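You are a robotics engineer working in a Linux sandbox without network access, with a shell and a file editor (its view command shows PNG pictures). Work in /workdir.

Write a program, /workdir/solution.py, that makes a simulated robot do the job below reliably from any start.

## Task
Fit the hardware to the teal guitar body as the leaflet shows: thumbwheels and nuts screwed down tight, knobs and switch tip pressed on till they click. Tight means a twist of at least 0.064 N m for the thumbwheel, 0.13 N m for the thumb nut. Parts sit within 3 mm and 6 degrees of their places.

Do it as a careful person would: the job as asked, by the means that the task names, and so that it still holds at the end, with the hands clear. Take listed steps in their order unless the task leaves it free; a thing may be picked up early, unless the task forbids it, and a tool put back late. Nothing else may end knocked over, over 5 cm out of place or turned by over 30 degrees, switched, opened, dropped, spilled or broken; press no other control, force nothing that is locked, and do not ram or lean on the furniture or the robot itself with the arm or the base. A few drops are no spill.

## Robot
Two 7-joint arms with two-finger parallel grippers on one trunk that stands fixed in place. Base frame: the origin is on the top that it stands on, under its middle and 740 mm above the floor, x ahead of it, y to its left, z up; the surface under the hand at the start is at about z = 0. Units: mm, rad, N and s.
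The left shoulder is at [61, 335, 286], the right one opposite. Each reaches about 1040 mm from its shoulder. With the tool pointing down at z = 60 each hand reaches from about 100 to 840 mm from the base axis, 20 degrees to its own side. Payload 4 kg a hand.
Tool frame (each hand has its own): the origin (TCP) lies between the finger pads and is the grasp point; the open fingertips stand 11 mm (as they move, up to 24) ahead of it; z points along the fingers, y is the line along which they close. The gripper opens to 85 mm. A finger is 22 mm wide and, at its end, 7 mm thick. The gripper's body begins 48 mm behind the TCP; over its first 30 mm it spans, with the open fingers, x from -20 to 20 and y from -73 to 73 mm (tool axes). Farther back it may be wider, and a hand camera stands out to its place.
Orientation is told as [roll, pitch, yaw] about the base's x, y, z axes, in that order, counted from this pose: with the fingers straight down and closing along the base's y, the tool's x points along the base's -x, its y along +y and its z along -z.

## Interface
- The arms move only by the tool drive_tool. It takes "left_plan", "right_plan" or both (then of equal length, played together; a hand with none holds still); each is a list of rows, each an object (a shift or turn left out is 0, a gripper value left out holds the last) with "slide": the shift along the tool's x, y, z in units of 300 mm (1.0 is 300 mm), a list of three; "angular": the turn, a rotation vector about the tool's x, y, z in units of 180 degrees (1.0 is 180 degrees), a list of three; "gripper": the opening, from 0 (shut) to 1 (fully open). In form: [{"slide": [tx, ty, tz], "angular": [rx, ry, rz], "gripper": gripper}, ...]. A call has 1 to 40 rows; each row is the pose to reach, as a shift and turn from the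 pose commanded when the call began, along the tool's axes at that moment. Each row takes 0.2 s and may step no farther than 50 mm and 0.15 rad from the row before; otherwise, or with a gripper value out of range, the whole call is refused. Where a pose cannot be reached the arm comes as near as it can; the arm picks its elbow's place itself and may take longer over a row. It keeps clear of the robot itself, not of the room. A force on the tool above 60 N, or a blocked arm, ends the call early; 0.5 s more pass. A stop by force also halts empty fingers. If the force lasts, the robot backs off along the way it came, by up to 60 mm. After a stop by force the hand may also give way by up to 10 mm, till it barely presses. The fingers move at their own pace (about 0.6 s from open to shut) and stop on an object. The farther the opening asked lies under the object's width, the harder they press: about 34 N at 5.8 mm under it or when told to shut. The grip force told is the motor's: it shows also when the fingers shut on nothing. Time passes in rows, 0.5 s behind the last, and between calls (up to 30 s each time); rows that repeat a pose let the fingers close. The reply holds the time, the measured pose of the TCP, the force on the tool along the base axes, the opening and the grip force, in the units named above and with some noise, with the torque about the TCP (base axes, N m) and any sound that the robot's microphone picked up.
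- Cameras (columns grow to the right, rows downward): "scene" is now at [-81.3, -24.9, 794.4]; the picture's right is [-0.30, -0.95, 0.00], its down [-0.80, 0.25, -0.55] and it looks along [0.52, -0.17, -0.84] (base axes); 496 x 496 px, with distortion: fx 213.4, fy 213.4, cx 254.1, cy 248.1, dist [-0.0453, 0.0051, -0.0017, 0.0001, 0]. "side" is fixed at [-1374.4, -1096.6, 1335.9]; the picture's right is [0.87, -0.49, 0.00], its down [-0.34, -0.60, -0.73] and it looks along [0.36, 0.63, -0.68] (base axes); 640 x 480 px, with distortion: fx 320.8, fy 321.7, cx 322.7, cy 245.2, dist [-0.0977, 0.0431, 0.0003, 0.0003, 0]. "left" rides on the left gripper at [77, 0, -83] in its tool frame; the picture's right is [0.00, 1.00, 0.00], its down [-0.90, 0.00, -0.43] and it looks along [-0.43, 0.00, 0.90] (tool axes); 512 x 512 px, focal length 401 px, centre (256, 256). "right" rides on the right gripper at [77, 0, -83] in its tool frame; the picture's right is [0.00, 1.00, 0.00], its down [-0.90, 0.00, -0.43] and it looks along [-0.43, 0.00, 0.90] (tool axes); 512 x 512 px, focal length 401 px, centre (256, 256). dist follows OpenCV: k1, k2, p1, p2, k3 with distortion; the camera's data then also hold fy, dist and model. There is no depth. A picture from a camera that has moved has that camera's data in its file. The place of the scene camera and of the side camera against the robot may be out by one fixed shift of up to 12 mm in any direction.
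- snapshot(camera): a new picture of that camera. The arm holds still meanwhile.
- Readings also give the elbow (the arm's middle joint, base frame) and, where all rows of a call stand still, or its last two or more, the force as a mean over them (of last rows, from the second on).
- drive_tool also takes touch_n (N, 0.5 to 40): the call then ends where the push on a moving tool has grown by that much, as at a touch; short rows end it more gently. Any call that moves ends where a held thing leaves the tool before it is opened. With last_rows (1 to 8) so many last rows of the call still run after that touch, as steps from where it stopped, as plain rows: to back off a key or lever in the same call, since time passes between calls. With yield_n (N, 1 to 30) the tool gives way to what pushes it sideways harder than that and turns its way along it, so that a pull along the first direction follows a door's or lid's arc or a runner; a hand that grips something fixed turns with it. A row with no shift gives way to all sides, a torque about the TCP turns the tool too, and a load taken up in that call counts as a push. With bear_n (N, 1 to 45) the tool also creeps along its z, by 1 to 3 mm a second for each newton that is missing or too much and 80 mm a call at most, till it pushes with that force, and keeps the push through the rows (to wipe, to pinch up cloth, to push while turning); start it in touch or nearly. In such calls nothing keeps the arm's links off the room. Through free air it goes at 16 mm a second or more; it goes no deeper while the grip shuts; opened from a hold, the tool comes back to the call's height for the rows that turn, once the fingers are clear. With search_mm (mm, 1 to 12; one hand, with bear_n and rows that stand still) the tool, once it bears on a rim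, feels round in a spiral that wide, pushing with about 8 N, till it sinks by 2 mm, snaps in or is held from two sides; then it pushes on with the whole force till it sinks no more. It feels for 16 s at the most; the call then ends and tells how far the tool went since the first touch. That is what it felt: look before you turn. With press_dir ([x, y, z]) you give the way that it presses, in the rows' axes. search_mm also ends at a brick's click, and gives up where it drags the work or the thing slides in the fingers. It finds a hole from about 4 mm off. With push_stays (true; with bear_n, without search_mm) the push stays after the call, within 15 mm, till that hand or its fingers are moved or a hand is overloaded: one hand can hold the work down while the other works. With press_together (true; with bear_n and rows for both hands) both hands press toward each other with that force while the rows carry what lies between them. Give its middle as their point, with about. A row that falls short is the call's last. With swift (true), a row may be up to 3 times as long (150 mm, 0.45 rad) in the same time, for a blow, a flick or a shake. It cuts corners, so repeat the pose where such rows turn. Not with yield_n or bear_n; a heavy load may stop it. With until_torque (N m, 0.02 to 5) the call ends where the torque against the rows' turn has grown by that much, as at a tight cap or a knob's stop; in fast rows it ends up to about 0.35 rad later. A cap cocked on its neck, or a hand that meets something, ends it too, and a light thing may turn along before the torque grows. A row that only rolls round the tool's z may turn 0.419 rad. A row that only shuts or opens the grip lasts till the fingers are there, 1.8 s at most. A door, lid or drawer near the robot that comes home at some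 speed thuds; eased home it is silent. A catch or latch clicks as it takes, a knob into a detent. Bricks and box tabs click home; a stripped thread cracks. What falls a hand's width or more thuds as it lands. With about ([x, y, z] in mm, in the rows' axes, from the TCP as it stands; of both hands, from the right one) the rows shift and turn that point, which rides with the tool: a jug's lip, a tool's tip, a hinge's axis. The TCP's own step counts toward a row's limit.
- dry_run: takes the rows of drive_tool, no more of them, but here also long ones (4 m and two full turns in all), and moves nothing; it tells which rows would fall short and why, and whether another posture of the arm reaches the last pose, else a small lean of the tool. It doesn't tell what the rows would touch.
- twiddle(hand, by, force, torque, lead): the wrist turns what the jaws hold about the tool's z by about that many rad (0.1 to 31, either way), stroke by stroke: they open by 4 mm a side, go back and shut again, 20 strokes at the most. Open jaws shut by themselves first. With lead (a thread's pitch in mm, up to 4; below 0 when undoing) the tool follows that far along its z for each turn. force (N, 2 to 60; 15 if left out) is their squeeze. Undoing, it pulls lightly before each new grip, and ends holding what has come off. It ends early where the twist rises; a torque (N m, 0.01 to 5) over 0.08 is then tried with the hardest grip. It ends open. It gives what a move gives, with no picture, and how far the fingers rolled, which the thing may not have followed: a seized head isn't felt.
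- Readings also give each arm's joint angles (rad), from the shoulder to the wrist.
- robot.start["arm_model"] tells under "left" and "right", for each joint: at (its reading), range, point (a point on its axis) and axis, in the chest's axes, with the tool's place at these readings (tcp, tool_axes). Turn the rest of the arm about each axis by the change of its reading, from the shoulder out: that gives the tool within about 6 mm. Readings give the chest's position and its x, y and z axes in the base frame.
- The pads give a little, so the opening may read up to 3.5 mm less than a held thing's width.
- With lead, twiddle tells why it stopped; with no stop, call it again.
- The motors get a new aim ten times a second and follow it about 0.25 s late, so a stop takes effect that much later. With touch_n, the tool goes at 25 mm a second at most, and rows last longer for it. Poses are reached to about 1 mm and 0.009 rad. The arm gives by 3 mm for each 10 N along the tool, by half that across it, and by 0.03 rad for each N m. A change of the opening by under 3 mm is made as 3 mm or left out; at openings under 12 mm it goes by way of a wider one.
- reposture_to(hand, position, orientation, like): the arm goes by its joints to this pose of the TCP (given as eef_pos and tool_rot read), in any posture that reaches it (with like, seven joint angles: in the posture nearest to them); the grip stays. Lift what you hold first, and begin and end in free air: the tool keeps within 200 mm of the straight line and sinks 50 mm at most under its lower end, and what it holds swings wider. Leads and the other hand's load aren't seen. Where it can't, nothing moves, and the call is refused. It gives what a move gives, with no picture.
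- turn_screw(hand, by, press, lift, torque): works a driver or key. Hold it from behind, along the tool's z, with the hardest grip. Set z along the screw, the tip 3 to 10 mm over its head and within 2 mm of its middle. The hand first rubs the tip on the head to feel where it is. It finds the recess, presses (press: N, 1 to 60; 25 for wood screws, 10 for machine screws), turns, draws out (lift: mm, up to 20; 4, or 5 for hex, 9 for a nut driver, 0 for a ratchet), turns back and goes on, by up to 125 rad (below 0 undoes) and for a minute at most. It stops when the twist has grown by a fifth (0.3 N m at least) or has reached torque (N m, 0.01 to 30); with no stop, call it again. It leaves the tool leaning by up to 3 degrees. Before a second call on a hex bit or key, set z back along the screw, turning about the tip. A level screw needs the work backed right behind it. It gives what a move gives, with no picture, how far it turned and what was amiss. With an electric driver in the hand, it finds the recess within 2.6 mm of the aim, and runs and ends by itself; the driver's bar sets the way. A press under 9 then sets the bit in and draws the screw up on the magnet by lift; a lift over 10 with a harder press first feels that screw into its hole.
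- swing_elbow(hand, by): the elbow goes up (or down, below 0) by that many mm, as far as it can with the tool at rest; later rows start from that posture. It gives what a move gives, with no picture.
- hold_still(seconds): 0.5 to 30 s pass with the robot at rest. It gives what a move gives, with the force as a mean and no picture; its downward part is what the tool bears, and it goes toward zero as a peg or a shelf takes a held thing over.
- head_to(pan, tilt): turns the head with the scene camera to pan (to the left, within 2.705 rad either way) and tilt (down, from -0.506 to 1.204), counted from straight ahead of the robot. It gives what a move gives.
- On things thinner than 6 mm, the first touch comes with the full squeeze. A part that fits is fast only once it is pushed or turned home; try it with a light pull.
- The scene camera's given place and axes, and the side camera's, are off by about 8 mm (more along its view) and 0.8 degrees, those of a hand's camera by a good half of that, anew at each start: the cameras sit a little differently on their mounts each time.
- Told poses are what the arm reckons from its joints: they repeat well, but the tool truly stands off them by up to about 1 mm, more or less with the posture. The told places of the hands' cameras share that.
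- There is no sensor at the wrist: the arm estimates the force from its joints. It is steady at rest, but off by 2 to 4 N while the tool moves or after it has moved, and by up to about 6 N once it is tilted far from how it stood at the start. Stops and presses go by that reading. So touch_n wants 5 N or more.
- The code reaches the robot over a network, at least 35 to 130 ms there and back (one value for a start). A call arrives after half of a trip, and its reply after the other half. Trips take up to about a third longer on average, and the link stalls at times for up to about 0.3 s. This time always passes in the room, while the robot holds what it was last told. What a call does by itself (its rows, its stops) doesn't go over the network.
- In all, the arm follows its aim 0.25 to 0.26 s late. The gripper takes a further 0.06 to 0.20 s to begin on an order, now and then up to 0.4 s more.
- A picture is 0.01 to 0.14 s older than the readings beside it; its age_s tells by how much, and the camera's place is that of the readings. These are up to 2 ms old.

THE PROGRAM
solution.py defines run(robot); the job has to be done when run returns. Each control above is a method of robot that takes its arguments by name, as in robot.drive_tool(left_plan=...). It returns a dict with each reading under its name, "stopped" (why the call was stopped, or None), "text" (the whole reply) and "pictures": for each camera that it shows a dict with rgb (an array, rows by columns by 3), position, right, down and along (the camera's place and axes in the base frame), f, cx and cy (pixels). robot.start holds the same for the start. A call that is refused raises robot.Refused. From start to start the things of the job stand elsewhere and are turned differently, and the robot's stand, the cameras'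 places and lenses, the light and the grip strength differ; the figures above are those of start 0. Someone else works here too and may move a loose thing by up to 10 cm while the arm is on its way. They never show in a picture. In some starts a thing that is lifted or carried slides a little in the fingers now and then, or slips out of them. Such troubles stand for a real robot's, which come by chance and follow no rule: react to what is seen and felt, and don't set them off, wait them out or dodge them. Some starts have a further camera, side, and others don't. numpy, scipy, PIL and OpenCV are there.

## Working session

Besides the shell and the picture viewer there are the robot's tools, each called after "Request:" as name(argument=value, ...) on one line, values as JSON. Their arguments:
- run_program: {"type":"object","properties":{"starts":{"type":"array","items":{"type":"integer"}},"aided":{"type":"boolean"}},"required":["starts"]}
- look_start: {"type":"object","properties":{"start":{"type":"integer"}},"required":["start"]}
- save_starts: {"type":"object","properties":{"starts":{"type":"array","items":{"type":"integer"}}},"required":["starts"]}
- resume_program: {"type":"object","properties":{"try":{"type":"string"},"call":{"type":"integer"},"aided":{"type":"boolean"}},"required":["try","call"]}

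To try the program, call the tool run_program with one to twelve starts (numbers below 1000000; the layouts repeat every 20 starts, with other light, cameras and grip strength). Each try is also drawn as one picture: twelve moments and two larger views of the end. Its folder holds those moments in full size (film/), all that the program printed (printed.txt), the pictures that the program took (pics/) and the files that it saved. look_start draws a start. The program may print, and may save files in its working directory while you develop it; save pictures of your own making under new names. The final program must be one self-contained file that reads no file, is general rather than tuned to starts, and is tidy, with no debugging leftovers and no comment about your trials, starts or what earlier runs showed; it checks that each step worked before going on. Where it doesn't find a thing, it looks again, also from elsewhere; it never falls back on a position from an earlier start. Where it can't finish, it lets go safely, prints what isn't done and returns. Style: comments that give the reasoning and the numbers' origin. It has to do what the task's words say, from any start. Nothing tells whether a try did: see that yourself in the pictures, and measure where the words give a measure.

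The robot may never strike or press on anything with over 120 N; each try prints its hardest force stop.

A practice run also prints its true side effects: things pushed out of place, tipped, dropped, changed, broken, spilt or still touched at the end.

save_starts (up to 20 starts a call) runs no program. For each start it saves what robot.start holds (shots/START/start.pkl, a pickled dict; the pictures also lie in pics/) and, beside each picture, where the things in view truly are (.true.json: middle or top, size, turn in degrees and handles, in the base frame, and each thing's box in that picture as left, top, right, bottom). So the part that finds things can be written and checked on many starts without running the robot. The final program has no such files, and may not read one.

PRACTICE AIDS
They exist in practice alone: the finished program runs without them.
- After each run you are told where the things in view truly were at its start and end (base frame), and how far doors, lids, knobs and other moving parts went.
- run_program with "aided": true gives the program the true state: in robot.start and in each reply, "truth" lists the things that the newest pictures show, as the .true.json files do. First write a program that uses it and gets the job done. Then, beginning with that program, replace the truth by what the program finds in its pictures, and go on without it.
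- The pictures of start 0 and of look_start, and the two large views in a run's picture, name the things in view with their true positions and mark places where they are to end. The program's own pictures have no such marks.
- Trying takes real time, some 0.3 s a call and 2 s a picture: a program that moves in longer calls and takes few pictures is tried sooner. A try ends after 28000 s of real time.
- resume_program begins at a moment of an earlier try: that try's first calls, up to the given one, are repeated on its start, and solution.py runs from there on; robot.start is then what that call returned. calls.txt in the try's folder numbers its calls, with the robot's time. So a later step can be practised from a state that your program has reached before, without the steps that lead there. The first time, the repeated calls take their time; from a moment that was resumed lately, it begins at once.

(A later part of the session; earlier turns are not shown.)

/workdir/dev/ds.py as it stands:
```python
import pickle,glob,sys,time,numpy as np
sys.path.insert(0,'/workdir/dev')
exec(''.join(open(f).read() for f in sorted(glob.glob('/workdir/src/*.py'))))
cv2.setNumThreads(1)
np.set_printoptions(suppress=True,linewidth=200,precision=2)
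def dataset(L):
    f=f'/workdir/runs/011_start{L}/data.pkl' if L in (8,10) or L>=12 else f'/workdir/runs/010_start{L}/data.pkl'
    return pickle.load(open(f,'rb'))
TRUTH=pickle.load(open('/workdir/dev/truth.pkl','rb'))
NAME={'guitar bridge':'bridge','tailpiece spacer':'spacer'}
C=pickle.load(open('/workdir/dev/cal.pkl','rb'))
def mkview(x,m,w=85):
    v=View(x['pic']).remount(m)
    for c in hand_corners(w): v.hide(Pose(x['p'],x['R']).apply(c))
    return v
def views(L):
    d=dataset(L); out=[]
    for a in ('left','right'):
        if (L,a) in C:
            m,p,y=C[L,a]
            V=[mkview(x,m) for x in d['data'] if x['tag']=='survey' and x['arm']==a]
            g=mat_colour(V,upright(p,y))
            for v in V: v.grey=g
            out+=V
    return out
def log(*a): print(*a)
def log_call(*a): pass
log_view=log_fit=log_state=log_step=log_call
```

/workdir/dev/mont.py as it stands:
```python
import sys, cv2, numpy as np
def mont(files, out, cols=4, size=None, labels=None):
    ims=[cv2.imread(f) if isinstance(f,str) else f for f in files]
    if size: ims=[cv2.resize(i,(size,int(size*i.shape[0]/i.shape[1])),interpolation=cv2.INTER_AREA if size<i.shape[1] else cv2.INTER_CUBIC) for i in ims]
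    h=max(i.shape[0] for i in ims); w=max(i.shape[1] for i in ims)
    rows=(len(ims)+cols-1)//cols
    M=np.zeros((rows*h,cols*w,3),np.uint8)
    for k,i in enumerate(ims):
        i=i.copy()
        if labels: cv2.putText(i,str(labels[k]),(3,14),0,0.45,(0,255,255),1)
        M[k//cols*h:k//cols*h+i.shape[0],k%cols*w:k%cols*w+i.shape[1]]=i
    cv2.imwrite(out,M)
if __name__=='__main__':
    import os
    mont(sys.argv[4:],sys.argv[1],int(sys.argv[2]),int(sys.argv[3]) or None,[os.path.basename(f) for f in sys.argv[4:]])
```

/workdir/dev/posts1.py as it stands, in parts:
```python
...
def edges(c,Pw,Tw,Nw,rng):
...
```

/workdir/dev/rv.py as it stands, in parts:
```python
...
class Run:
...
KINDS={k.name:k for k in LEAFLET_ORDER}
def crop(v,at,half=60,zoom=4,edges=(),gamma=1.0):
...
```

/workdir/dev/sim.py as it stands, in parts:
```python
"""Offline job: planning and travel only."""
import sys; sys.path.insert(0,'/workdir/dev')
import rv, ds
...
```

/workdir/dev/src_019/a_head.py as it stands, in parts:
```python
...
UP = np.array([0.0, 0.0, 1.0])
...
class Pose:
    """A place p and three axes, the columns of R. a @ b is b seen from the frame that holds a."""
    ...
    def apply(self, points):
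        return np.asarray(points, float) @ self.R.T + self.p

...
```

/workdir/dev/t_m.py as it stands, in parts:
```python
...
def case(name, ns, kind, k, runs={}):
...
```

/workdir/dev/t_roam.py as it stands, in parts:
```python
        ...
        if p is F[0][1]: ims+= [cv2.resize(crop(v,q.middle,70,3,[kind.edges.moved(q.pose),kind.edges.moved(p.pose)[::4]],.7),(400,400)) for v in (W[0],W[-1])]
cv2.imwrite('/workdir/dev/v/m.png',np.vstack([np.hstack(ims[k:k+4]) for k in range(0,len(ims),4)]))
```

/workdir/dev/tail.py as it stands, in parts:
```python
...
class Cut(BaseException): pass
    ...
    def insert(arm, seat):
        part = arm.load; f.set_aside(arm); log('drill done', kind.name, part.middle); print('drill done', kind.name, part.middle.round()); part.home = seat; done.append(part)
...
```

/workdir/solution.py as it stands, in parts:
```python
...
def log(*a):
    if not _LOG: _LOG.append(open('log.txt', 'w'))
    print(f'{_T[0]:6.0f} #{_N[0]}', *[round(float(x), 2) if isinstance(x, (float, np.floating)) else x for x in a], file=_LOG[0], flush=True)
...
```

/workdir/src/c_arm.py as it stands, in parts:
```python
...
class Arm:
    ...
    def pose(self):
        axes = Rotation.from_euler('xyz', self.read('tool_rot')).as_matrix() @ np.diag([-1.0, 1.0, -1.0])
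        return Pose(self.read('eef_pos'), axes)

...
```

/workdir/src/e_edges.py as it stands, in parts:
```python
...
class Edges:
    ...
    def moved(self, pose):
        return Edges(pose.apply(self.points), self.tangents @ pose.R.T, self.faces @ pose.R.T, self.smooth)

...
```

```bash
cd /workdir; cp dev/solution_019.py solution.py; cp -r src dev/src_020; cat > dev/case.sh <<'EOF'
#!/bin/bash
# case.sh RUN_START kind [lines] [width]: the log from the first drop of that kind
awk -v k="=== DROP $2" 'index($0,k){p=1} p' /workdir/runs/$1/log.txt | grep -v -E "dry run|touch_n|by way of|swing_elbow|--- |TROUBLE the .* dropped|held |body off| above | eased " | head -n ${3:-20} | cut -c1-${4:-170}
EOF
chmod +x dev/case.sh; for s in 21 23 25 26 33 35; do echo "== $s"; dev/case.sh 020_start$s pickguard $([ $s = 21 -o $s = 35 ] && echo 22 || echo 8); done
```

```text
== 21
   835 #84 === DROP pickguard row 8 at [ 318.89 -263.92  104.1 ] now [ 277.  -196.3  104. ]
   849 #86 seek pickguard [(0.46, 346.0, -186.0, 48.0, 158), (0.4, 323.0, -186.0, 48.0, 180), (0.26, 12.0, -434.0, 15.0, 0)]
   871 #90 seek pickguard [(0.65, 320.0, -300.0, 31.0, 40), (0.48, 346.0, -186.0, 45.0, 165), (0.44, 342.0, -186.0, 49.0, 170)]
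   871 #90 found pickguard [ 320.16 -300.46   31.18] -1.6   0.65
   884 #90    truth {'name': 'pickguard', 'centre': [319.0, -300.0, 33.0], 'yaw': -92.0, 'tilt': 38, 'foot_top_z': [-5.0, 71.0]}
   884 #90 move pickguard right cost 4.21 w 45.4 lean 0.2 from [ 320.16 -300.46   31.18] to [ 360.   -372.79    2.  ]
   902 #92 loose pickguard at [ 320.57 -300.67   31.47] off [ 0.58 -0.19  0.25] 0.0 match 0.92 paint 1.0
   902 #92 move pickguard right cost 4.21 w 45.4 lean 0.19 from [ 320.57 -300.67   31.47] to [ 360.   -372.79    2.  ]
   920 #94 loose pickguard at [ 320.73 -300.5    31.9 ] off [0.18 0.17 0.43] -0.0 match 0.93 paint 1.0
   927 #94 down -0.07 [ 0.1   0.46 -0.07] lift 2.3
   931 #94 shut 45.2 of 45.4 moved [-0.    0.56 -0.07] lift 2.1
   943 #95 put down 0.07 0.2
   945 #95 move pickguard right cost 3.21 w 42.8 lean -0.15 from [ 360.12 -372.75    3.5 ] to [ 277.43 -170.74   51.18]
   960 #97 loose pickguard at [ 359.89 -372.91    2.92] off [-0.23 -0.16 -0.58] 0.01 match 0.96 paint 1.0
   964 #97 down -0.37 [ 0.18  0.   -0.37] lift 1.7
   968 #97 floor [ 0.38 -0.2  -0.97] 0.4
   970 #97 shut 41.6 of 42.8 moved [ 0.18 -0.1   0.13] lift 3.5
   992 #99 lowered [-0.34  0.3   4.27] 0.42 depth -4.28 force [-0.8  0.6  2.6] lift -0.1
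  1001 #99 searched [ 0.06  4.4  -2.73] depth 2.78 force [1.4 0.2 1.2]
  1004 #100 TROUBLE the pickguard does not go onto its seat
  1021 #101 put down 0.57 1.4
  1023 #101 move pickguard right cost 4.22 w 42.8 lean -0.6 from [ 360.09 -372.58    3.5 ] to [ 277.51 -170.41   51.29]
== 23
  1189 #118 === DROP pickguard row 3 at [ 479.83 -275.26  104.43] now [ 397.3 -201.4  104.2]
  1202 #120 seek pickguard [(0.87, 463.0, -303.0, 14.0, 0), (0.84, 463.0, -303.0, 15.0, 22), (0.82, 463.0, -304.0, 12.0, 23)]
  1202 #120 found pickguard [ 462.74 -303.45   15.5 ] -1.57   0.87
  1207 #120    truth {'name': 'pickguard', 'centre': [462.0, -303.0, 13.0], 'yaw': -90.0, 'tilt': 23, 'foot_top_z': [1.0, 25.0]}
  1207 #120 move pickguard right cost 2.76 w 42.8 lean 0.0 from [ 462.74 -303.45   15.5 ] to [277.63 -68.81  51.51]
  1218 #122       wider [-0.2   0.85  1.49] [  1.68 -21.62  -0.1 ] [0.62 0.53] [0.94 0.92]
  1218 #122 loose pickguard at [ 463.35 -303.44   14.37] off [ 1.16  0.06 -1.02] -0.0 match 0.93 paint 1.0
  1218 #122 move pickguard right cost 6.1 w 42.8 lean -0.04 from [ 463.35 -303.44   14.37] to [ 600.   -367.58    0.  ]
== 25
  1081 #97 === DROP pickguard row 2 at [ 476.4  -293.2   104.51] now [ 419.1 -237.   104. ]
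  1096 #99 seek pickguard [(0.94, 518.0, -313.0, 3.0, 0), (0.82, 517.0, -312.0, 11.0, 0), (0.75, 518.0, -313.0, 4.0, 12)]
  1096 #99 found pickguard [ 518.23 -313.48    3.5 ] -1.54   0.94
  1100 #99    truth {'name': 'pickguard', 'centre': [517.0, -313.0, 4.0], 'yaw': -89.0, 'tilt': 5, 'foot_top_z': [0.0, 7.0]}
  1100 #99 move pickguard right cost 3.85 w 42.8 lean 0.0 from [ 518.23 -313.48    3.5 ] to [277.26 -70.4   51.24]
  1123 #101 loose pickguard at [ 517.99 -313.51    2.99] off [-0.24 -0.03 -0.51] -0.01 match 0.87 paint 1.0
  1129 #101 down 4.45 [-0.14  0.    4.45] lift 2.4
  1174 #108       wider [-0.   -0.12 -1.24] [-0.1   4.78  0.08] [0.73 0.61] [0.96 0.94]
== 26
   799 #79 === DROP pickguard row 6 at [ 580.41 -371.6   210.  ] now [ 462.9 -351.8  209.1]
   812 #81 seek pickguard [(0.93, 546.0, -395.0, 13.0, 0), (0.9, 547.0, -396.0, 5.0, 0), (0.85, 546.0, -396.0, 11.0, 25)]
   812 #81 found pickguard [ 545.55 -395.46   13.5 ] -1.77   0.93
   817 #81    truth {'name': 'pickguard', 'centre': [545.0, -396.0, 9.0], 'yaw': -102.0, 'tilt': 18, 'foot_top_z': [-3.0, 21.0]}
   817 #81 move pickguard right cost 4.24 w 42.8 lean -0.15 from [ 545.55 -395.46   13.5 ] to [ 276.38 -169.06   51.7 ]
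   837 #83       wider [-2.84  0.52 -4.75] [ 0.   -0.   -0.26] [0.54 0.46] [0.66 0.57]
   837 #83       wider [1.2  0.3  3.22] [ -6.3  -16.81   0.01] [0.66 0.57] [0.97 0.95]
   837 #83 loose pickguard at [ 546.83 -395.89    8.62] off [ 1.72 -0.6  -4.81] -0.01 match 0.96 paint 1.0
== 33
   917 #94 === DROP pickguard row 6 at [ 447.1  -384.68  125.41] now [ 371.5 -280.5  125.6]
   930 #96 seek pickguard [(0.87, 466.0, -443.0, 14.0, 15), (0.85, 467.0, -444.0, 11.0, 11), (0.85, 467.0, -444.0, 11.0, 28)]
   930 #96 found pickguard [ 466.42 -443.03   14.31] -2.04   0.87
   934 #96    truth {'name': 'pickguard', 'centre': [466.0, -444.0, 10.0], 'yaw': -118.0, 'tilt': 19, 'foot_top_z': [0.0, 21.0]}
   934 #96 move pickguard right cost 4.48 w 45.4 lean -0.14 from [ 466.42 -443.03   14.31] to [ 336.   -471.46    2.  ]
   953 #98 loose pickguard at [ 466.81 -445.31   10.32] off [ 0.45 -2.39 -3.95] -0.02 match 0.95 paint 1.0
   995 #105 loose pickguard at [ 466.68 -445.35   10.28] off [-0.13 -0.02 -0.05] 0.01 match 0.97 paint 1.0
   995 #105 TROUBLE no hand had room to take a pickguard
== 35
  2442 #258 === DROP pickguard row 2 at [ 507.5  -296.5   101.47] now [ 467.6 -295.7  106.3]
  2455 #260 seek pickguard [(0.96, 487.0, -319.0, 4.0, 0), (0.91, 487.0, -318.0, 12.0, 0), (0.77, 487.0, -318.0, 6.0, 15)]
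  2455 #260 found pickguard [ 487.16 -318.83    3.5 ] -2.06   0.96
  2460 #260    truth {'name': 'pickguard', 'centre': [486.0, -317.0, 6.0], 'yaw': -118.0, 'tilt': 4, 'foot_top_z': [1.0, 10.0]}
  2460 #260 move pickguard right cost 3.79 w 45.4 lean 0.0 from [ 487.16 -318.83    3.5 ] to [ 408.  -283.5    2. ]
  2482 #262 loose pickguard at [ 487.02 -318.37    5.09] off [-0.14  0.46  1.59] -0.01 match 0.85 paint 1.0
  2489 #262 down 7.44 [-0.1  -0.06  7.44] lift 1.3
  2493 #262 move pickguard right cost 3.68 w 47 lean 0.0 from [ 487.02 -318.37    5.09] to [ 588.  -307.5    0. ]
  2512 #264 loose pickguard at [ 487.1  -318.59    5.62] off [ 0.08 -0.22  0.53] 0.01 match 0.88 paint 1.0
  2516 #264 down 0.36 [0.23 0.08 0.36] lift 2.4
  2520 #264 floor [ 0.53 -0.02 -0.14] 2.9
  2527 #264 shut 0.0 of 47 moved [1.73 0.48 1.96] lift 7.4
  2527 #264 TROUBLE the fingers shut to 0 mm on a pickguard of 47 mm
  2533 #264 move pickguard right cost 4.05 w 45.4 lean -0.45 from [ 487.1  -318.59    5.62] to [ 408.  -283.5    2. ]
  2553 #266       wider [-5.82  8.12 -2.43] [ 0.   -0.    5.61] [0.19 0.18] [0.95 0.91]
  2553 #266 loose pickguard at [ 500.19 -323.09    3.11] off [13.09 -4.5  -2.51] 0.05 match 0.93 paint 1.0
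  2553 #266 move pickguard right cost 3.68 w 47 lean 0.0 from [ 500.19 -323.09    3.5 ] to [ 588.  -307.5    0. ]
  2574 #268 loose pickguard at [ 500.27 -323.58    3.16] off [ 0.08 -0.49 -0.34] 0.0 match 0.99 paint 1.0
  2578 #268 down 0.83 [0.22 0.22 0.83] lift 2.0
  2583 #268 floor [-0.48  0.32  2.03] 3.0
  2590 #268 shut 0.0 of 47 moved [ 1.32 -0.08  4.63] lift 6.4
  2590 #268 TROUBLE the fingers shut to 0 mm on a pickguard of 47 mm
```

```bash
cd /workdir; cat > dev/t_g.py <<'EOF'
"""t_g.py run:n[:k] ...: the logged fit that ends at picture n, drawn on its k-th (default both) picture; wider crop."""
import sys; sys.path.insert(0,'/workdir/dev')
from rv import *
ims=[]; runs={}
for a in sys.argv[1:]:
    r,last,*w=a.split(':'); r=r if '_' in r else os.environ.get('RUN','020')+'_start'+r; R=runs.setdefault(r,None) or Run(r); runs[r]=R
    f=[f for f in R.fits if f[0][-1]==int(last)][-1]; pose=Pose(f[1],f[2]); k=KINDS[f[3]]
    for n in ([f[0][int(w[0])]] if w else f[0]):
        v=R[n]; h=int(np.clip(1.5*401*(k.radius+14)/np.linalg.norm(v.camera.p-pose.p),60,230))
        im=cv2.resize(crop(v,pose.apply(UP*k.height/2),h,max(2,200//h),[k.edges.moved(pose)],.7),(380,380),interpolation=cv2.INTER_AREA); cv2.putText(im,r[-2:],(340,16),0,.5,(0,255,255),1); ims.append(im)
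w=min(4,len(ims)); ims+=[ims[0]*0]*(-len(ims)%w)
cv2.imwrite('/workdir/dev/v/m.png',np.vstack([np.hstack(ims[k:k+w]) for k in range(0,len(ims),w)]))
EOF
python dev/t_g.py 23:122:1 25:108:1 26:83:1 33:98:1 35:264:1 35:268:1 21:97:1 21:99; dev/case.sh 020_start21 pickguard 42 | tail -20;  dev/case.sh 020_start23 pickguard 20 | tail -12
```

```text
  1039 #103 loose pickguard at [ 361.11 -367.53    2.84] off [ 1.02  5.05 -0.66] -0.0 match 0.93 paint 1.0
  1039 #103 move pickguard right cost 4.22 w 42.8 lean -0.6 from [ 361.11 -367.53    3.5 ] to [ 277.51 -170.41   51.29]
  1055 #105 loose pickguard at [ 360.94 -367.44    3.13] off [-0.17  0.09 -0.37] 0.0 match 0.93 paint 1.0
  1059 #105 down 0.06 [ 0.63 -0.16  0.06] lift 1.6
  1064 #105 floor [-0.07 -0.26 -1.54] -1.6
  1070 #105 shut 41.6 of 42.8 moved [ 0.13  0.14 -0.34] lift 2.9
  1082 #105 === DROP pickguard row 22 at [ 263.84 -207.43  130.96] now [ 249.2 -186.6  129.4]
  1095 #107 seek pickguard [(0.86, 174.0, -237.0, 2.0, 0), (0.79, 175.0, -236.0, 3.0, 5), (0.78, 175.0, -236.0, 3.0, 5)]
  1095 #107 found pickguard [ 174.18 -236.68    1.5 ] -2.36   0.86
  1101 #107    truth {'name': 'pickguard', 'centre': [174.0, -234.0, 3.0], 'yaw': -135.0, 'tilt': 2, 'foot_top_z': [0.0, 7.0]}
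  1153 #114 loose pickguard at [ 174.57 -235.73    2.21] off [0.39 0.95 0.71] 0.01 match 0.79 paint 1.0
  1153 #114 TROUBLE no hand had room to take a pickguard
  1222 #121 loose pickguard at [ 174.43 -235.85    2.32] off [-0.15 -0.13  0.11] 0.0 match 0.84 paint 1.0
  1222 #121 TROUBLE no hand had room to take a pickguard
  1291 #128 loose pickguard at [ 174.74 -235.92    2.32] off [ 0.31 -0.07  0.  ] -0.0 match 0.84 paint 1.0
  1291 #128 TROUBLE no hand had room to take a pickguard
  1364 #135 loose pickguard at [ 174.53 -235.94    2.5 ] off [-0.21 -0.02  0.18] -0.0 match 0.87 paint 1.0
  1364 #135 TROUBLE no hand had room to take a pickguard
  1439 #142 loose pickguard at [ 174.64 -235.95    2.76] off [ 0.11 -0.01  0.27] -0.0 match 0.84 paint 1.0
  1439 #142 TROUBLE no hand had room to take a pickguard
  1263 #124 loose pickguard at [ 462.73 -303.72   13.32] off [-0.6  -0.27 -1.04] -0.0 match 0.93 paint 1.0
  1269 #124 down 5.29 [ 0.88 -0.29  5.29] lift 4.0
  1273 #124 move pickguard right cost 6.31 w 42.8 lean 0.04 from [ 462.73 -303.72   13.32] to [ 600.   -439.58    0.  ]
  1308 #126       wider [ 0.43 -2.25 -1.02] [-2.   -0.84  3.08] [0.43 0.44] [0.94 0.95]
  1308 #126 loose pickguard at [ 457.66 -301.56   11.49] off [-5.09  2.14 -1.84] 0.14 match 0.94 paint 1.0
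  1346 #133 loose pickguard at [ 457.23 -301.8    11.36] off [-0.44 -0.24 -0.13] 0.0 match 0.96 paint 1.0
  1346 #133 TROUBLE no hand had room to take a pickguard
  1395 #140 loose pickguard at [ 457.71 -301.87   11.39] off [ 0.48 -0.06  0.04] -0.0 match 0.96 paint 1.0
  1395 #140 TROUBLE no hand had room to take a pickguard
  1440 #147 loose pickguard at [ 457.3  -302.09   11.25] off [-0.42 -0.22 -0.14] -0.0 match 0.95 paint 1.0
  1440 #147 TROUBLE no hand had room to take a pickguard
  1490 #154 loose pickguard at [ 457.57 -301.88   11.57] off [0.28 0.2  0.32] 0.0 match 0.96 paint 1.0
```

View /workdir/dev/v/m.png

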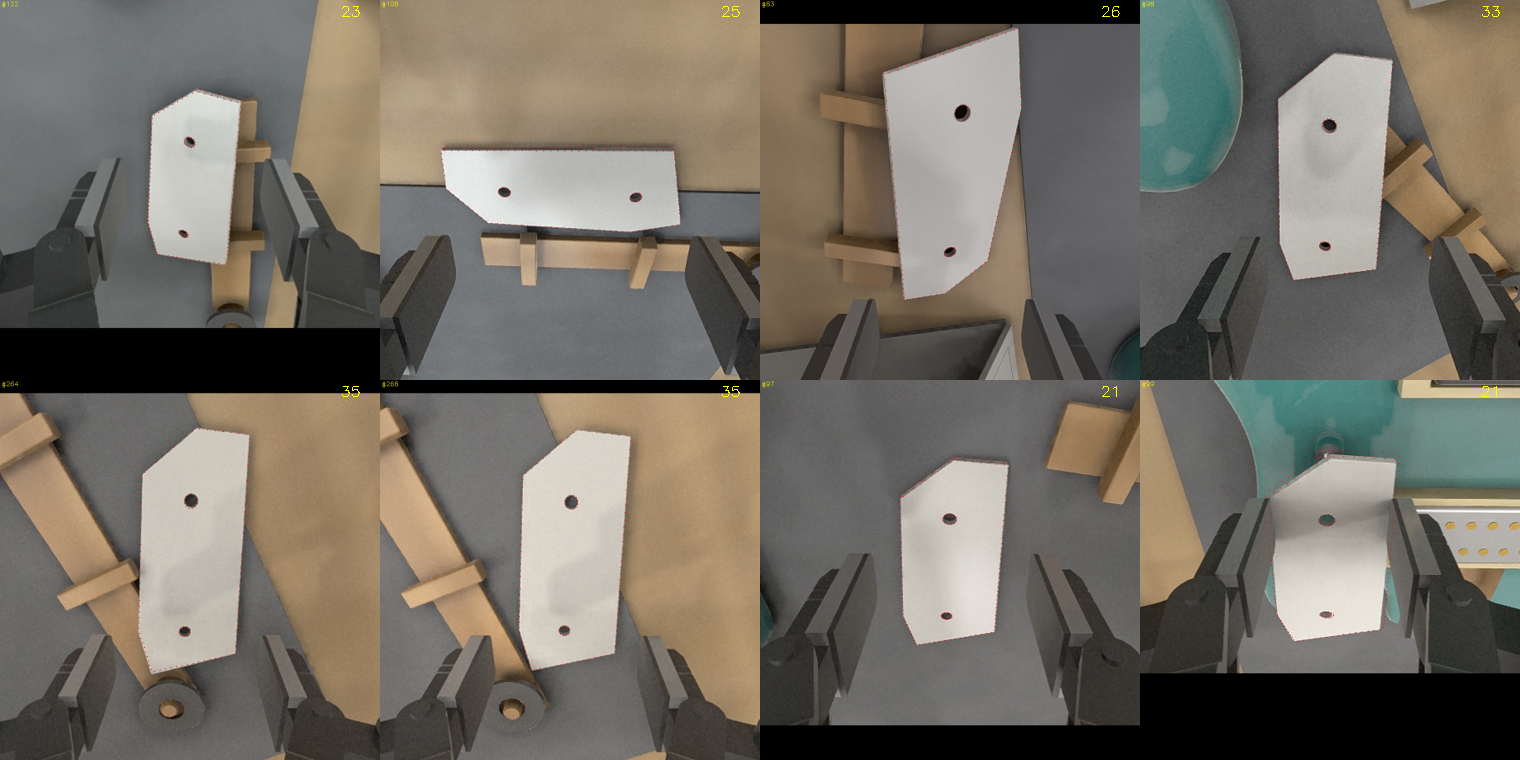

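```bash
cd /workdir; for s in 23 32 33 35; do echo "== $s"; dev/case.sh 020_start$s "switch ring" $([ $s = 33 -o $s = 32 ] && echo 30 || echo 9) 150 | grep -v "seek\|found"; done
```

```text
== 23
  1830 #198 === DROP switch ring row 7 at [ 420.72 -248.43  101.88] now [ 385.5 -166.7  101.4]
  1847 #200    truth {'name': 'pickup ring', 'centre': [349.0, 12.0, 50.0], 'yaw': -90.0, 'tilt': 0, 'foot_top_z': [46.0, 54.0]}
  1847 #200    truth {'name': 'pickup ring', 'centre': [349.0, -85.0, 50.0], 'yaw': -90.0, 'tilt': 0, 'foot_top_z': [46.0, 54.0]}
  1847 #200    truth {'name': 'switch ring', 'centre': [435.0, -282.0, 8.0], 'yaw': -74.0, 'tilt': 17, 'foot_top_z': [1.0, 15.0]}
  1898 #207       wider [-1.8  -0.15 -5.44] [  1.73 -17.85   0.61] [0.4  0.42] [0.86 0.75]
  1898 #207 loose switch ring at [ 434.89 -281.47    7.5 ] off [ 1.31 -1.78 -7.93] 0.01 match 0.81 paint 1.0
  1898 #207 TROUBLE no hand had room to take a switch ring
== 32
  2096 #211 === DROP switch ring row 8 at [ 349.16 -486.7   102.21] now [ 338.1 -373.   101.6]
  2111 #213    truth {'name': 'pickup ring', 'centre': [300.0, -335.0, 50.0], 'yaw': -89.0, 'tilt': 180, 'foot_top_z': [46.0, 54.0]}
  2111 #213    truth {'name': 'pickup ring', 'centre': [299.0, -238.0, 50.0], 'yaw': 90.0, 'tilt': 0, 'foot_top_z': [46.0, 54.0]}
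  2111 #213    truth {'name': 'switch ring', 'centre': [362.0, -470.0, 4.0], 'yaw': 33.0, 'tilt': 180, 'foot_top_z': [2.0, 5.0]}
  2111 #213 move switch ring right cost 1.85 w 33.28 lean 0.0 from [ 361.16 -470.45    3.5 ] to [ 383.58 -390.03   45.86]
  2123 #215 loose switch ring at [ 362.17 -469.4     2.98] off [ 1.01  1.06 -0.52] 0.0 match 0.69 paint 1.0
  2127 #215 down 0.34 [ 0.53 -0.    0.34] lift 1.3
  2133 #215 floor [ 0.53  0.3  -0.86] -0.3
  2135 #215 shut 32.8 of 33.28 moved [ 0.73  0.1  -0.46] lift 3.4
  2143 #215 === DROP switch ring row 4 at [ 360.17 -458.63  104.68] now [ 351.6 -427.1  103.7]
  2159 #217    truth {'name': 'pickup ring', 'centre': [300.0, -335.0, 50.0], 'yaw': -89.0, 'tilt': 180, 'foot_top_z': [46.0, 54.0]}
  2159 #217    truth {'name': 'pickup ring', 'centre': [299.0, -238.0, 50.0], 'yaw': 90.0, 'tilt': 0, 'foot_top_z': [46.0, 54.0]}
  2159 #217    truth {'name': 'switch ring', 'centre': [360.0, -461.0, 4.0], 'yaw': 67.0, 'tilt': 180, 'foot_top_z': [2.0, 5.0]}
  2159 #217 move switch ring right cost 3.49 w 33.28 lean -0.3 from [ 358.66 -461.13    3.5 ] to [ 383.58 -390.03   45.86]
  2177 #219 loose switch ring at [ 359.58 -459.56    2.35] off [ 0.91  1.57 -1.15] -0.0 match 0.86 paint 1.0
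  2180 #219 down 1.16 [ 0.1  -0.37  1.16] lift 6.8
  2185 #219 floor [ 0.3  -0.37  0.56] 0.3
  2187 #219 shut 0.0 of 33.28 moved [-1.3   0.93  3.36] lift 9.7
  2187 #219 TROUBLE the fingers shut to 0 mm on a switch ring of 33 mm
  2241 #226 loose switch ring at [ 365.57 -464.68    3.27] off [ 5.99 -5.12  0.92] -0.0 match 0.52 paint 1.0
  2241 #226 TROUBLE no hand had room to take a switch ring
  2291 #233 loose switch ring at [ 365.3  -463.57    3.73] off [-0.26  1.11  0.46] 0.0 match 0.68 paint 1.0
  2291 #233 TROUBLE no hand had room to take a switch ring
  2296 #233 move switch ring right cost 2.58 w 33.28 lean 0.0 from [ 365.3  -463.57    3.73] to [ 383.58 -390.03   45.86]
  2306 #235 loose switch ring at [ 365.45 -463.84    4.06] off [ 0.15 -0.27  0.33] 0.0 match 0.58 paint 1.0
  2310 #235 down -0.04 [-0.25  0.24 -0.04] lift 3.5
== 33
  1522 #177 === DROP switch ring row 8 at [ 425.54 -388.51  102.22] now [ 384.7 -312.1  102. ]
  1540 #179    truth {'name': 'pickup ring', 'centre': [350.0, -284.0, 50.0], 'yaw': -90.0, 'tilt': 0, 'foot_top_z': [46.0, 54.0]}
  1540 #179    truth {'name': 'pickup ring', 'centre': [350.0, -188.0, 50.0], 'yaw': 90.0, 'tilt': 0, 'foot_top_z': [46.0, 54.0]}
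  1540 #179    truth {'name': 'switch ring', 'centre': [424.0, -431.0, 4.0], 'yaw': -5.0, 'tilt': 180, 'foot_top_z': [2.0, 5.0]}
  1540 #179 move switch ring right cost 6.35 w 33.28 lean -0.15 from [ 423.95 -430.54    3.5 ] to [ 433.16 -338.85   45.85]
  1557 #181 loose switch ring at [ 423.85 -430.59    2.74] off [-0.09 -0.06 -0.76] 0.0 match 0.76 paint 1.0
  1560 #181 down -0.0 [ 0.01 -0.27 -0.  ] lift 1.3
  1563 #181 floor [ 0.21 -0.37 -0.9 ] 4.8
  1569 #181 shut 0.0 of 33.28 moved [ 2.81 -0.77  3.2 ] lift 1.8
  1569 #181 TROUBLE the fingers shut to 0 mm on a switch ring of 33 mm
  1623 #188 loose switch ring at [ 423.87 -428.87    3.45] off [0.02 1.72 0.71] -0.0 match 0.6 paint 1.0
  1623 #188 TROUBLE no hand had room to take a switch ring
  1628 #188 move switch ring right cost 8.29 w 33.28 lean -0.3 from [ 423.87 -428.87    3.45] to [ 433.16 -338.85   45.85]
  1644 #190 loose switch ring at [ 424.05 -428.74    3.8 ] off [0.18 0.13 0.35] -0.0 match 0.64 paint 1.0
  1649 #190 down 0.1 [-0.01  0.01  0.1 ] lift 1.3
  1651 #190 floor [ 0.19 -0.29 -1.8 ] 3.4
  1657 #190 shut 0.0 of 33.28 moved [ 1.49 -1.39  1.8 ] lift 9.1
  1657 #190 TROUBLE the fingers shut to 0 mm on a switch ring of 33 mm
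  1662 #190 move switch ring right cost 9.82 w 33.28 lean -0.3 from [ 424.05 -428.74    3.8 ] to [ 433.16 -338.85   45.85]
  1678 #192 loose switch ring at [ 424.27 -425.61    3.34] off [ 0.22  3.14 -0.46] 0.0 match 0.73 paint 1.0
  1681 #192 down 0.56 [0.37 0.37 0.56] lift 1.6
  1684 #192 floor [ 0.37  0.37 -1.34] 2.9
  1686 #192 shut 0.0 of 33.28 moved [ 1.47 -1.73  2.16] lift 12.5
  1686 #192 TROUBLE the fingers shut to 0 mm on a switch ring of 33 mm
  1748 #199 loose switch ring at [ 422.52 -423.98    3.28] off [-1.75  1.63 -0.07] 0.0 match 0.6 paint 1.0
  1748 #199 TROUBLE no hand had room to take a switch ring
  1807 #206 loose switch ring at [ 422.74 -423.63    2.86] off [ 0.22  0.34 -0.41] -0.0 match 0.72 paint 1.0
  1807 #206 TROUBLE no hand had room to take a switch ring
== 35
  2974 #319 === DROP switch ring row 6 at [ 408.63 -249.36  102.5 ] now [ 386.2 -166.6  101.3]
  2991 #321    truth {'name': 'pickup ring', 'centre': [271.0, -196.0, 26.0], 'yaw': -16.0, 'tilt': 90, 'foot_top_z': [2.0, 50.0]}
  2991 #321    truth {'name': 'pickup ring', 'centre': [349.0, 12.0, 50.0], 'yaw': 90.0, 'tilt': 0, 'foot_top_z': [46.0, 54.0]}
  2991 #321    truth {'name': 'switch ring', 'centre': [395.0, -188.0, 4.0], 'yaw': 86.0, 'tilt': 180, 'foot_top_z': [2.0, 5.0]}
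  3038 #328 loose switch ring at [ 393.75 -187.97    2.17] off [-0.71  0.09 -1.33] 0.0 match 0.42 paint 1.0
```

```bash
cd /workdir; wc src/*; cat dev/build.sh; cat src/g_parts*
```

```text
   105    357   2867 src/a_head.py
   113    640   5230 src/b_view.py
   357   2343  18322 src/c_arm.py
    64    424   3149 src/d_room.py
   180   1216   9126 src/e_edges.py
    78    630   4478 src/f_body.py
   216   1648  12351 src/g_parts.py
   187   1431  11501 src/h_find.py
    96    829   5381 src/i_grips.py
   502   3561  28323 src/j_bench.py
   598   3891  32712 src/k_work.py
  2496  16970 133440 total
#!/bin/bash
# usage: build.sh final | build.sh dev [extra python]
cd /workdir
if [ "$1" = final ]; then cat src/*.py | grep -v '# DEV$' > solution.py
else cat src/*.py dev/tail.py > solution.py; echo "$2" >> solution.py; fi
python -c "import ast;ast.parse(open('solution.py').read())" && wc -l solution.py


# ---------------------------------------------------------------- the parts

# Bounds on View.tones (light, warm, lime). Steel mirrors the room, so its light varies most.
STEEL = (0.1, -0.15, -0.06), (1.6, 0.25, 0.06)
GOLD = (0.0, 0.7, 0.2), (1.6, 2.2, 0.7)
BLACK = (-1.3, -0.1, -0.05), (0.6, 0.28, 0.06)
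MIXED = (-0.2, -0.15, -0.06), (1.6, 0.9, 0.25)      # steel with gold on it
WHITE = (0.7, -0.05, -0.04), (1.5, 0.2, 0.05)
CREAM = (0.6, 0.22, 0.04), (1.4, 0.55, 0.16)
ORANGE = (-0.4, 0.85, -0.15), (1.0, 2.4, 0.45)
MAT = (-0.9, -0.12, -0.04), (0.7, 0.11, 0.04)
WOOD = (-0.4, 0.4, 0.02), (1.0, 0.72, 0.12)


def within(tones, bounds):
    """1 inside the bounds, falling to 0 outside."""
    beyond = np.maximum(0, np.maximum(bounds[0] - tones, tones - bounds[1]))
    return np.exp(-((beyond / [0.15, 0.08, 0.04]) ** 2).sum(-1))


class Posture:
    """One way for a part to lie: what shows from above, in a level frame under its middle."""

    def __init__(self, kind, polygons, height, period, offset=Pose()):
        self.kind, self.height, self.period = kind, height, period
        self.offset = offset        # the part's own frame
        self.edges = join(rim(polygon, height) for polygon in polygons)
        grid = Grid((-65, -65), (65, 65), 0.5)
        inside = grid.fill(polygons[0])
        self.face = grid.at(height)[cv2.erode(inside - grid.fill(*polygons[1:]), np.ones((5, 5))) > 0][::7]
        self.around = grid.at(0)[cv2.dilate(inside, np.ones((33, 33))) > cv2.dilate(inside, np.ones((29, 29)))][::23]


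class Kind:
    """A sort of part. Its frame has the origin under its middle and, once fitted, the body's axes."""

    def __init__(self, name, paint, outline, height, period, seats, entry, low, holes=(), marks=(),
                 rest=0.0, rounding=0.0):
        self.name, self.paint, self.outline, self.height = name, paint, outline, height
        self.period = period        # the turn after which it looks the same; 0 for a round one
        self.turns = np.array([turn_z(yaw) for yaw in np.arange(0, 6.28, period or math.pi / 12)])
        self.alike = [Pose(R=axes) for axes in self.turns]
        self.seats = [Pose(seat) for seat in seats]     # where it belongs, in the body's frame
        self.entry = entry          # how high over the body it first meets what it slides over or into
        self.low = low              # how far above its underside the fingertips end
        self.rest = rest            # how high above the table it is kept
        self.marks = np.array([mark.mean(0) for mark in marks])     # spots of another colour on its top
        self.radius = np.linalg.norm(outline, axis=1).max()
        self.half = half_x, half_y = np.ptp(outline, axis=0) / 2
        self.corners = np.vstack([lifted(outline, 0), lifted(outline, height)])
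        self.blocks = [self.corners]    # its convex pieces
        self.edges = join([solid(outline, 0, height, rounding), *(rim(hole, 0, -UP) for hole in holes),
                           *(rim(polygon, height) for polygon in [*holes, *marks])])
        self.proud = self.edges[self.edges.points[:, 2] + seats[0][2] > -0.1]     # what shows once it is fitted
        self.standing = Posture(self, [outline, *holes, *marks], height, period)
        self.lying = Posture(self, [box(height, 2 * half_y)], half_x * (2 if period else 1), math.pi,
                             Pose((-height / 2, 0, half_x), turn_y(math.pi / 2)))
        self.inverted = Posture(self, [polygon[::-1] * [1, -1] for polygon in [outline, *holes]], height, period,
                                Pose(UP * height, np.diag([1.0, -1.0, -1.0])))
        # How it may come to rest after a fall, as far as that looks different from afar.
        self.postures = ([self.standing] + [self.lying] * bool(height > 0.8 * half_x)
                         + [self.inverted] * bool(marks or period > math.pi))


def bores(diameter, *places):
    return [circle(diameter, *at, corners=12) for at in places or [(0, 0)]]


POLES = [circle(5, x, y, 8) for x in (-9, 9) for y in range(-25, 26, 10)]
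SADDLES = [box(5.4, 8.6, 0, 10.4 * (k - 2.5)) for k in range(6)]
GUARD_OUTLINE = np.array([(-56, 2), (-40, -19), (30, -25), (54, -20), (43, 22), (-54, 22)], float)

WHEEL = Kind('thumbwheel', STEEL, circle(19), 8, 0, [(*at, 2) for at in POSTS], 20, 1.3, bores(5.2))
BRIDGE = Kind('bridge', MIXED, box(14, 88), 9, math.pi, [(-41, 0, 10)], 20, 1.5,
              bores(5.8, (0, -37), (0, 37)), SADDLES)
SPACER = Kind('spacer', BLACK, circle(16), 8, 0, [(*at, 0) for at in STUDS], 30, 1.6, bores(6.6))
TAILPIECE = Kind('tailpiece', STEEL, box(18, 102), 12, math.pi, [(-91, 0, 8)], 30, 2, bores(6.8, (0, -41), (0, 41)))
NUT = Kind('thumb nut', GOLD, circle(19), 12, 0, [(*at, 20) for at in STUDS], 30, 3, bores(6.2))
BLACK_PICKUP = Kind('bridge pickup', BLACK, box(38, 70), 22, math.pi, [(0, 0, -12)], 0, 13.5, marks=POLES, rounding=3)
SILVER_PICKUP = Kind('neck pickup', STEEL, box(38, 70), 22, math.pi, [(97, 0, -12)], 0, 13.5, marks=POLES, rounding=3)
RING = Kind('pickup ring', CREAM, box(48, 92), 8, math.pi, [(0, 0, 0), (97, 0, 0)], 10, 1.6, [box(39.5, 71.7)])
RING.blocks = [np.vstack([lifted(wall, 0), lifted(wall, 8)]) for side in (-1, 1)
               for wall in (box(4.3, 92, 21.9 * side), box(48, 10.2, 0, 40.9 * side))]
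GUARD = Kind('pickguard', WHITE, GUARD_OUTLINE, 3, 2 * math.pi, [(82, -72, 6)], 13.5, -3.5,
             bores(5.3, (-30, 0), (30, -3)), rest=12)
SWITCH_RING = Kind('switch ring', BLACK, circle(33), 3, 0, [(*SWITCH, 0)], 6, -1.9, [circle(13)], rest=12)
TIP = Kind('switch tip', ORANGE, circle(12), 16, 0, [(*SWITCH, 10)], 20, 4, rounding=1)
TONE_KNOB = Kind('tone knob', BLACK, circle(25), 16, 0, [(*at, 2) for at in POTS[2:]], 13.5, 3, rounding=1)
VOLUME_KNOB = Kind('volume knob', CREAM, circle(25), 16, 0, [(*at, 2) for at in POTS[:2]], 13.5, 3, rounding=1)
TONE_KNOB.edges = TONE_KNOB.proud = TONE_KNOB.edges + rim(circle(22), 16)   # on black, its top's flat shows best
LEAFLET_ORDER = [WHEEL, BRIDGE, SPACER, TAILPIECE, NUT, BLACK_PICKUP, SILVER_PICKUP, RING, GUARD, SWITCH_RING,
                 TIP, TONE_KNOB, VOLUME_KNOB]


# The task asks for 0.064 and 0.13 N m; half as much again covers the noise of the wrist's reading.
TORQUES = {WHEEL: 0.1, NUT: 0.2}
THREADS = {WHEEL: 5.0, NUT: 6.0}    # how far above its seat a part meets its thread
PITCH = 1.0
PRESSED_ON = (TIP, TONE_KNOB, VOLUME_KNOB)
PICKUPS = (BLACK_PICKUP, SILVER_PICKUP)


class Part:
    def __init__(self, kind, pose):
        self.kind, self.pose = kind, pose
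        self.ends_known = False     # of a lying part: whether it has been seen which end has the hole,
        self.ends_tried = False     # and whether that has been tried where it is now
        self.tries = 0              # how often it has been screwed or pressed since it was put down
        self.fast = False           # whether it has been screwed tight or has clicked
        self.home = None            # once it is fitted: which of its kind's seats it has taken,
        self.seat = None            # and its measured pose in the body's frame

    @property
    def middle(self):
        return self.pose.apply(UP * self.kind.height / 2)

    @property
    def lies(self):
        return abs(self.pose.R[2, 2]) < 0.5

    @property
    def inverted(self):
        return self.pose.R[2, 2] <= -0.5

    @property
    def posture(self):
        return self.kind.lying if self.lies else self.kind.inverted if self.inverted else self.kind.standing

    @property
    def stands(self):
        return self.posture is self.kind.standing

    @property
    def overturned(self):
        """A long part is stood up by passing it from hand to hand, a round one by leaning the hand."""
        return bool(self.kind.period) and not self.stands

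    @property
    def up(self):
        """The normal of the side that is on top."""
        x, _, z = self.pose.R.T
        normal = z if not self.lies else x if self.kind.period else unit(UP - z[2] * z)
        return normal if normal[2] > 0 else -normal

    @property
    def leans(self):
        """Whether one end is over 5 mm higher than the other, as when it is caught on something."""
        return bool(np.ptp(self.pose.apply(self.kind.corners) @ (UP - self.up)) > 5)

    @property
    def frame(self):
        """The frame under it, level unless it leans. If it lies, x points from its underside to its top."""
        up = self.up if self.leans else UP
        ahead, depth = (self.pose.R[:, 2], self.kind.half[0]) if self.lies else (self.pose.R[:, 0], self.kind.height / 2)
        across = unit(np.cross(up, ahead))
        return Pose(self.middle - depth * up, np.column_stack([np.cross(across, up), across, up]))

    def swap_ends(self):
        self.pose = self.pose @ self.kind.inverted.offset

    def prism(self):
        corners = self.pose.apply(self.kind.corners)
        if self.seat is not None:
            return Prism(hull(corners), self.pose.p[2] - self.seat.p[2] + self.home.p[2] + self.kind.height, 0.7)
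        return Prism(hull(corners), corners[:, 2].max() + 2, 2)

    def measure(self, views, edges, reach, rises, floor):
        """Fit its edges to the pictures, up to reach to the side and by these rises from its pose.

        Returns the match. If that is poor the part may lie on something or lean, and that is tried too."""
        frame, radius = self.frame, self.kind.radius
        own, turns = frame.inverse() @ self.pose, bool(self.kind.period or self.lies)
        edges, yaws = edges.moved(own), span(2 * turns) * 1.2 / radius
        level, leaning = [1, 1, 1, 0, 0, 0.05 * turns], [1, 1, 1, 0.04, 0.04, 0.05 * turns]
        usual = leaning if self.leans else level
        pose, match = locate(views, edges, frame, usual, frame.R, span(reach), span(reach), rises, yaw=yaws)
        # A step of tilt moves the rim by 1.6 mm; a part caught on one edge leans by up to 0.4 rad.
        half_x, half_y = self.kind.half
        wider = [(usual, dict(x=span(9, 1.5), y=span(9, 1.5), z=np.arange(-12, 28, 1.5), yaw=2 * yaws)),
                 (leaning, dict(x=span(3, 1.5), y=span(3, 1.5), z=span(7.5, 1.5),
                                roll=span(min(8 / half_y, 0.4), 1.6 / half_y), pitch=span(min(8 / half_x, 0.4), 1.6 / half_x)))]
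        for spread, ranges in wider:
            if match.mean() < 0.72:
                other, other_match = locate(views, edges, pose, spread, frame.R, **ranges)
                if other_match.mean() > match.mean() + 0.07:
                    log('      wider', pose.local(other.p), Rotation.from_matrix(other.R @ pose.R.T).as_rotvec(degrees=True), match, other_match)  # DEV
                    pose, match = other, other_match
        if pose.p[2] < floor - 2:
            # Nothing sinks into what it rests on: one of two edges that run close together was taken for the other.
            pose, match = locate(views, edges, upright([*pose.p[:2], floor], pose.yaw), np.multiply(level, [1, 1, 0, 0, 0, 1]),
                                 frame.R, span(4, 0.5), span(4, 0.5))
        self.pose = pose @ own
        return match

    def showing(self, views):
        """Those of the pictures that have most of its top in view."""
        points = self.frame.apply(self.posture.edges.points)
        return [view for view in views if view.shows(view.project(points)).mean() > 0.6]

    def tilted(self, views):
        """A like part at the height and tilt near its own that fits these pictures best."""
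        top = Pose(UP * self.posture.height)
        pose = roam(views, self.posture.edges.moved(top.inverse()), self.frame @ top, [6, 6, 9, 0.22, 0.22, 0.1])
        return Part(self.kind, pose @ top.inverse() @ self.posture.offset)

    def shows_hole(self, view, z):
        """Whether its end at height z is darker in the middle. Light falls off towards the table, so the
        middle is compared with its two level sides."""
        across = unit(np.cross(self.pose.R[:, 2], UP)) if self.lies else self.pose.R[:, 0]
        along = np.cross(self.pose.R[:, 2], across)
        points = self.pose.apply(UP * z) + span(4, 0.5)[:, None, None] * across + span(1)[:, None] * along
        light = view.colours(view.project(points)).mean((1, 2))
        log('      hole', z, light.round())  # DEV
        return light[4:-4].min() < 0.8 * (light[:2].mean() + light[-2:].mean()) / 2
```

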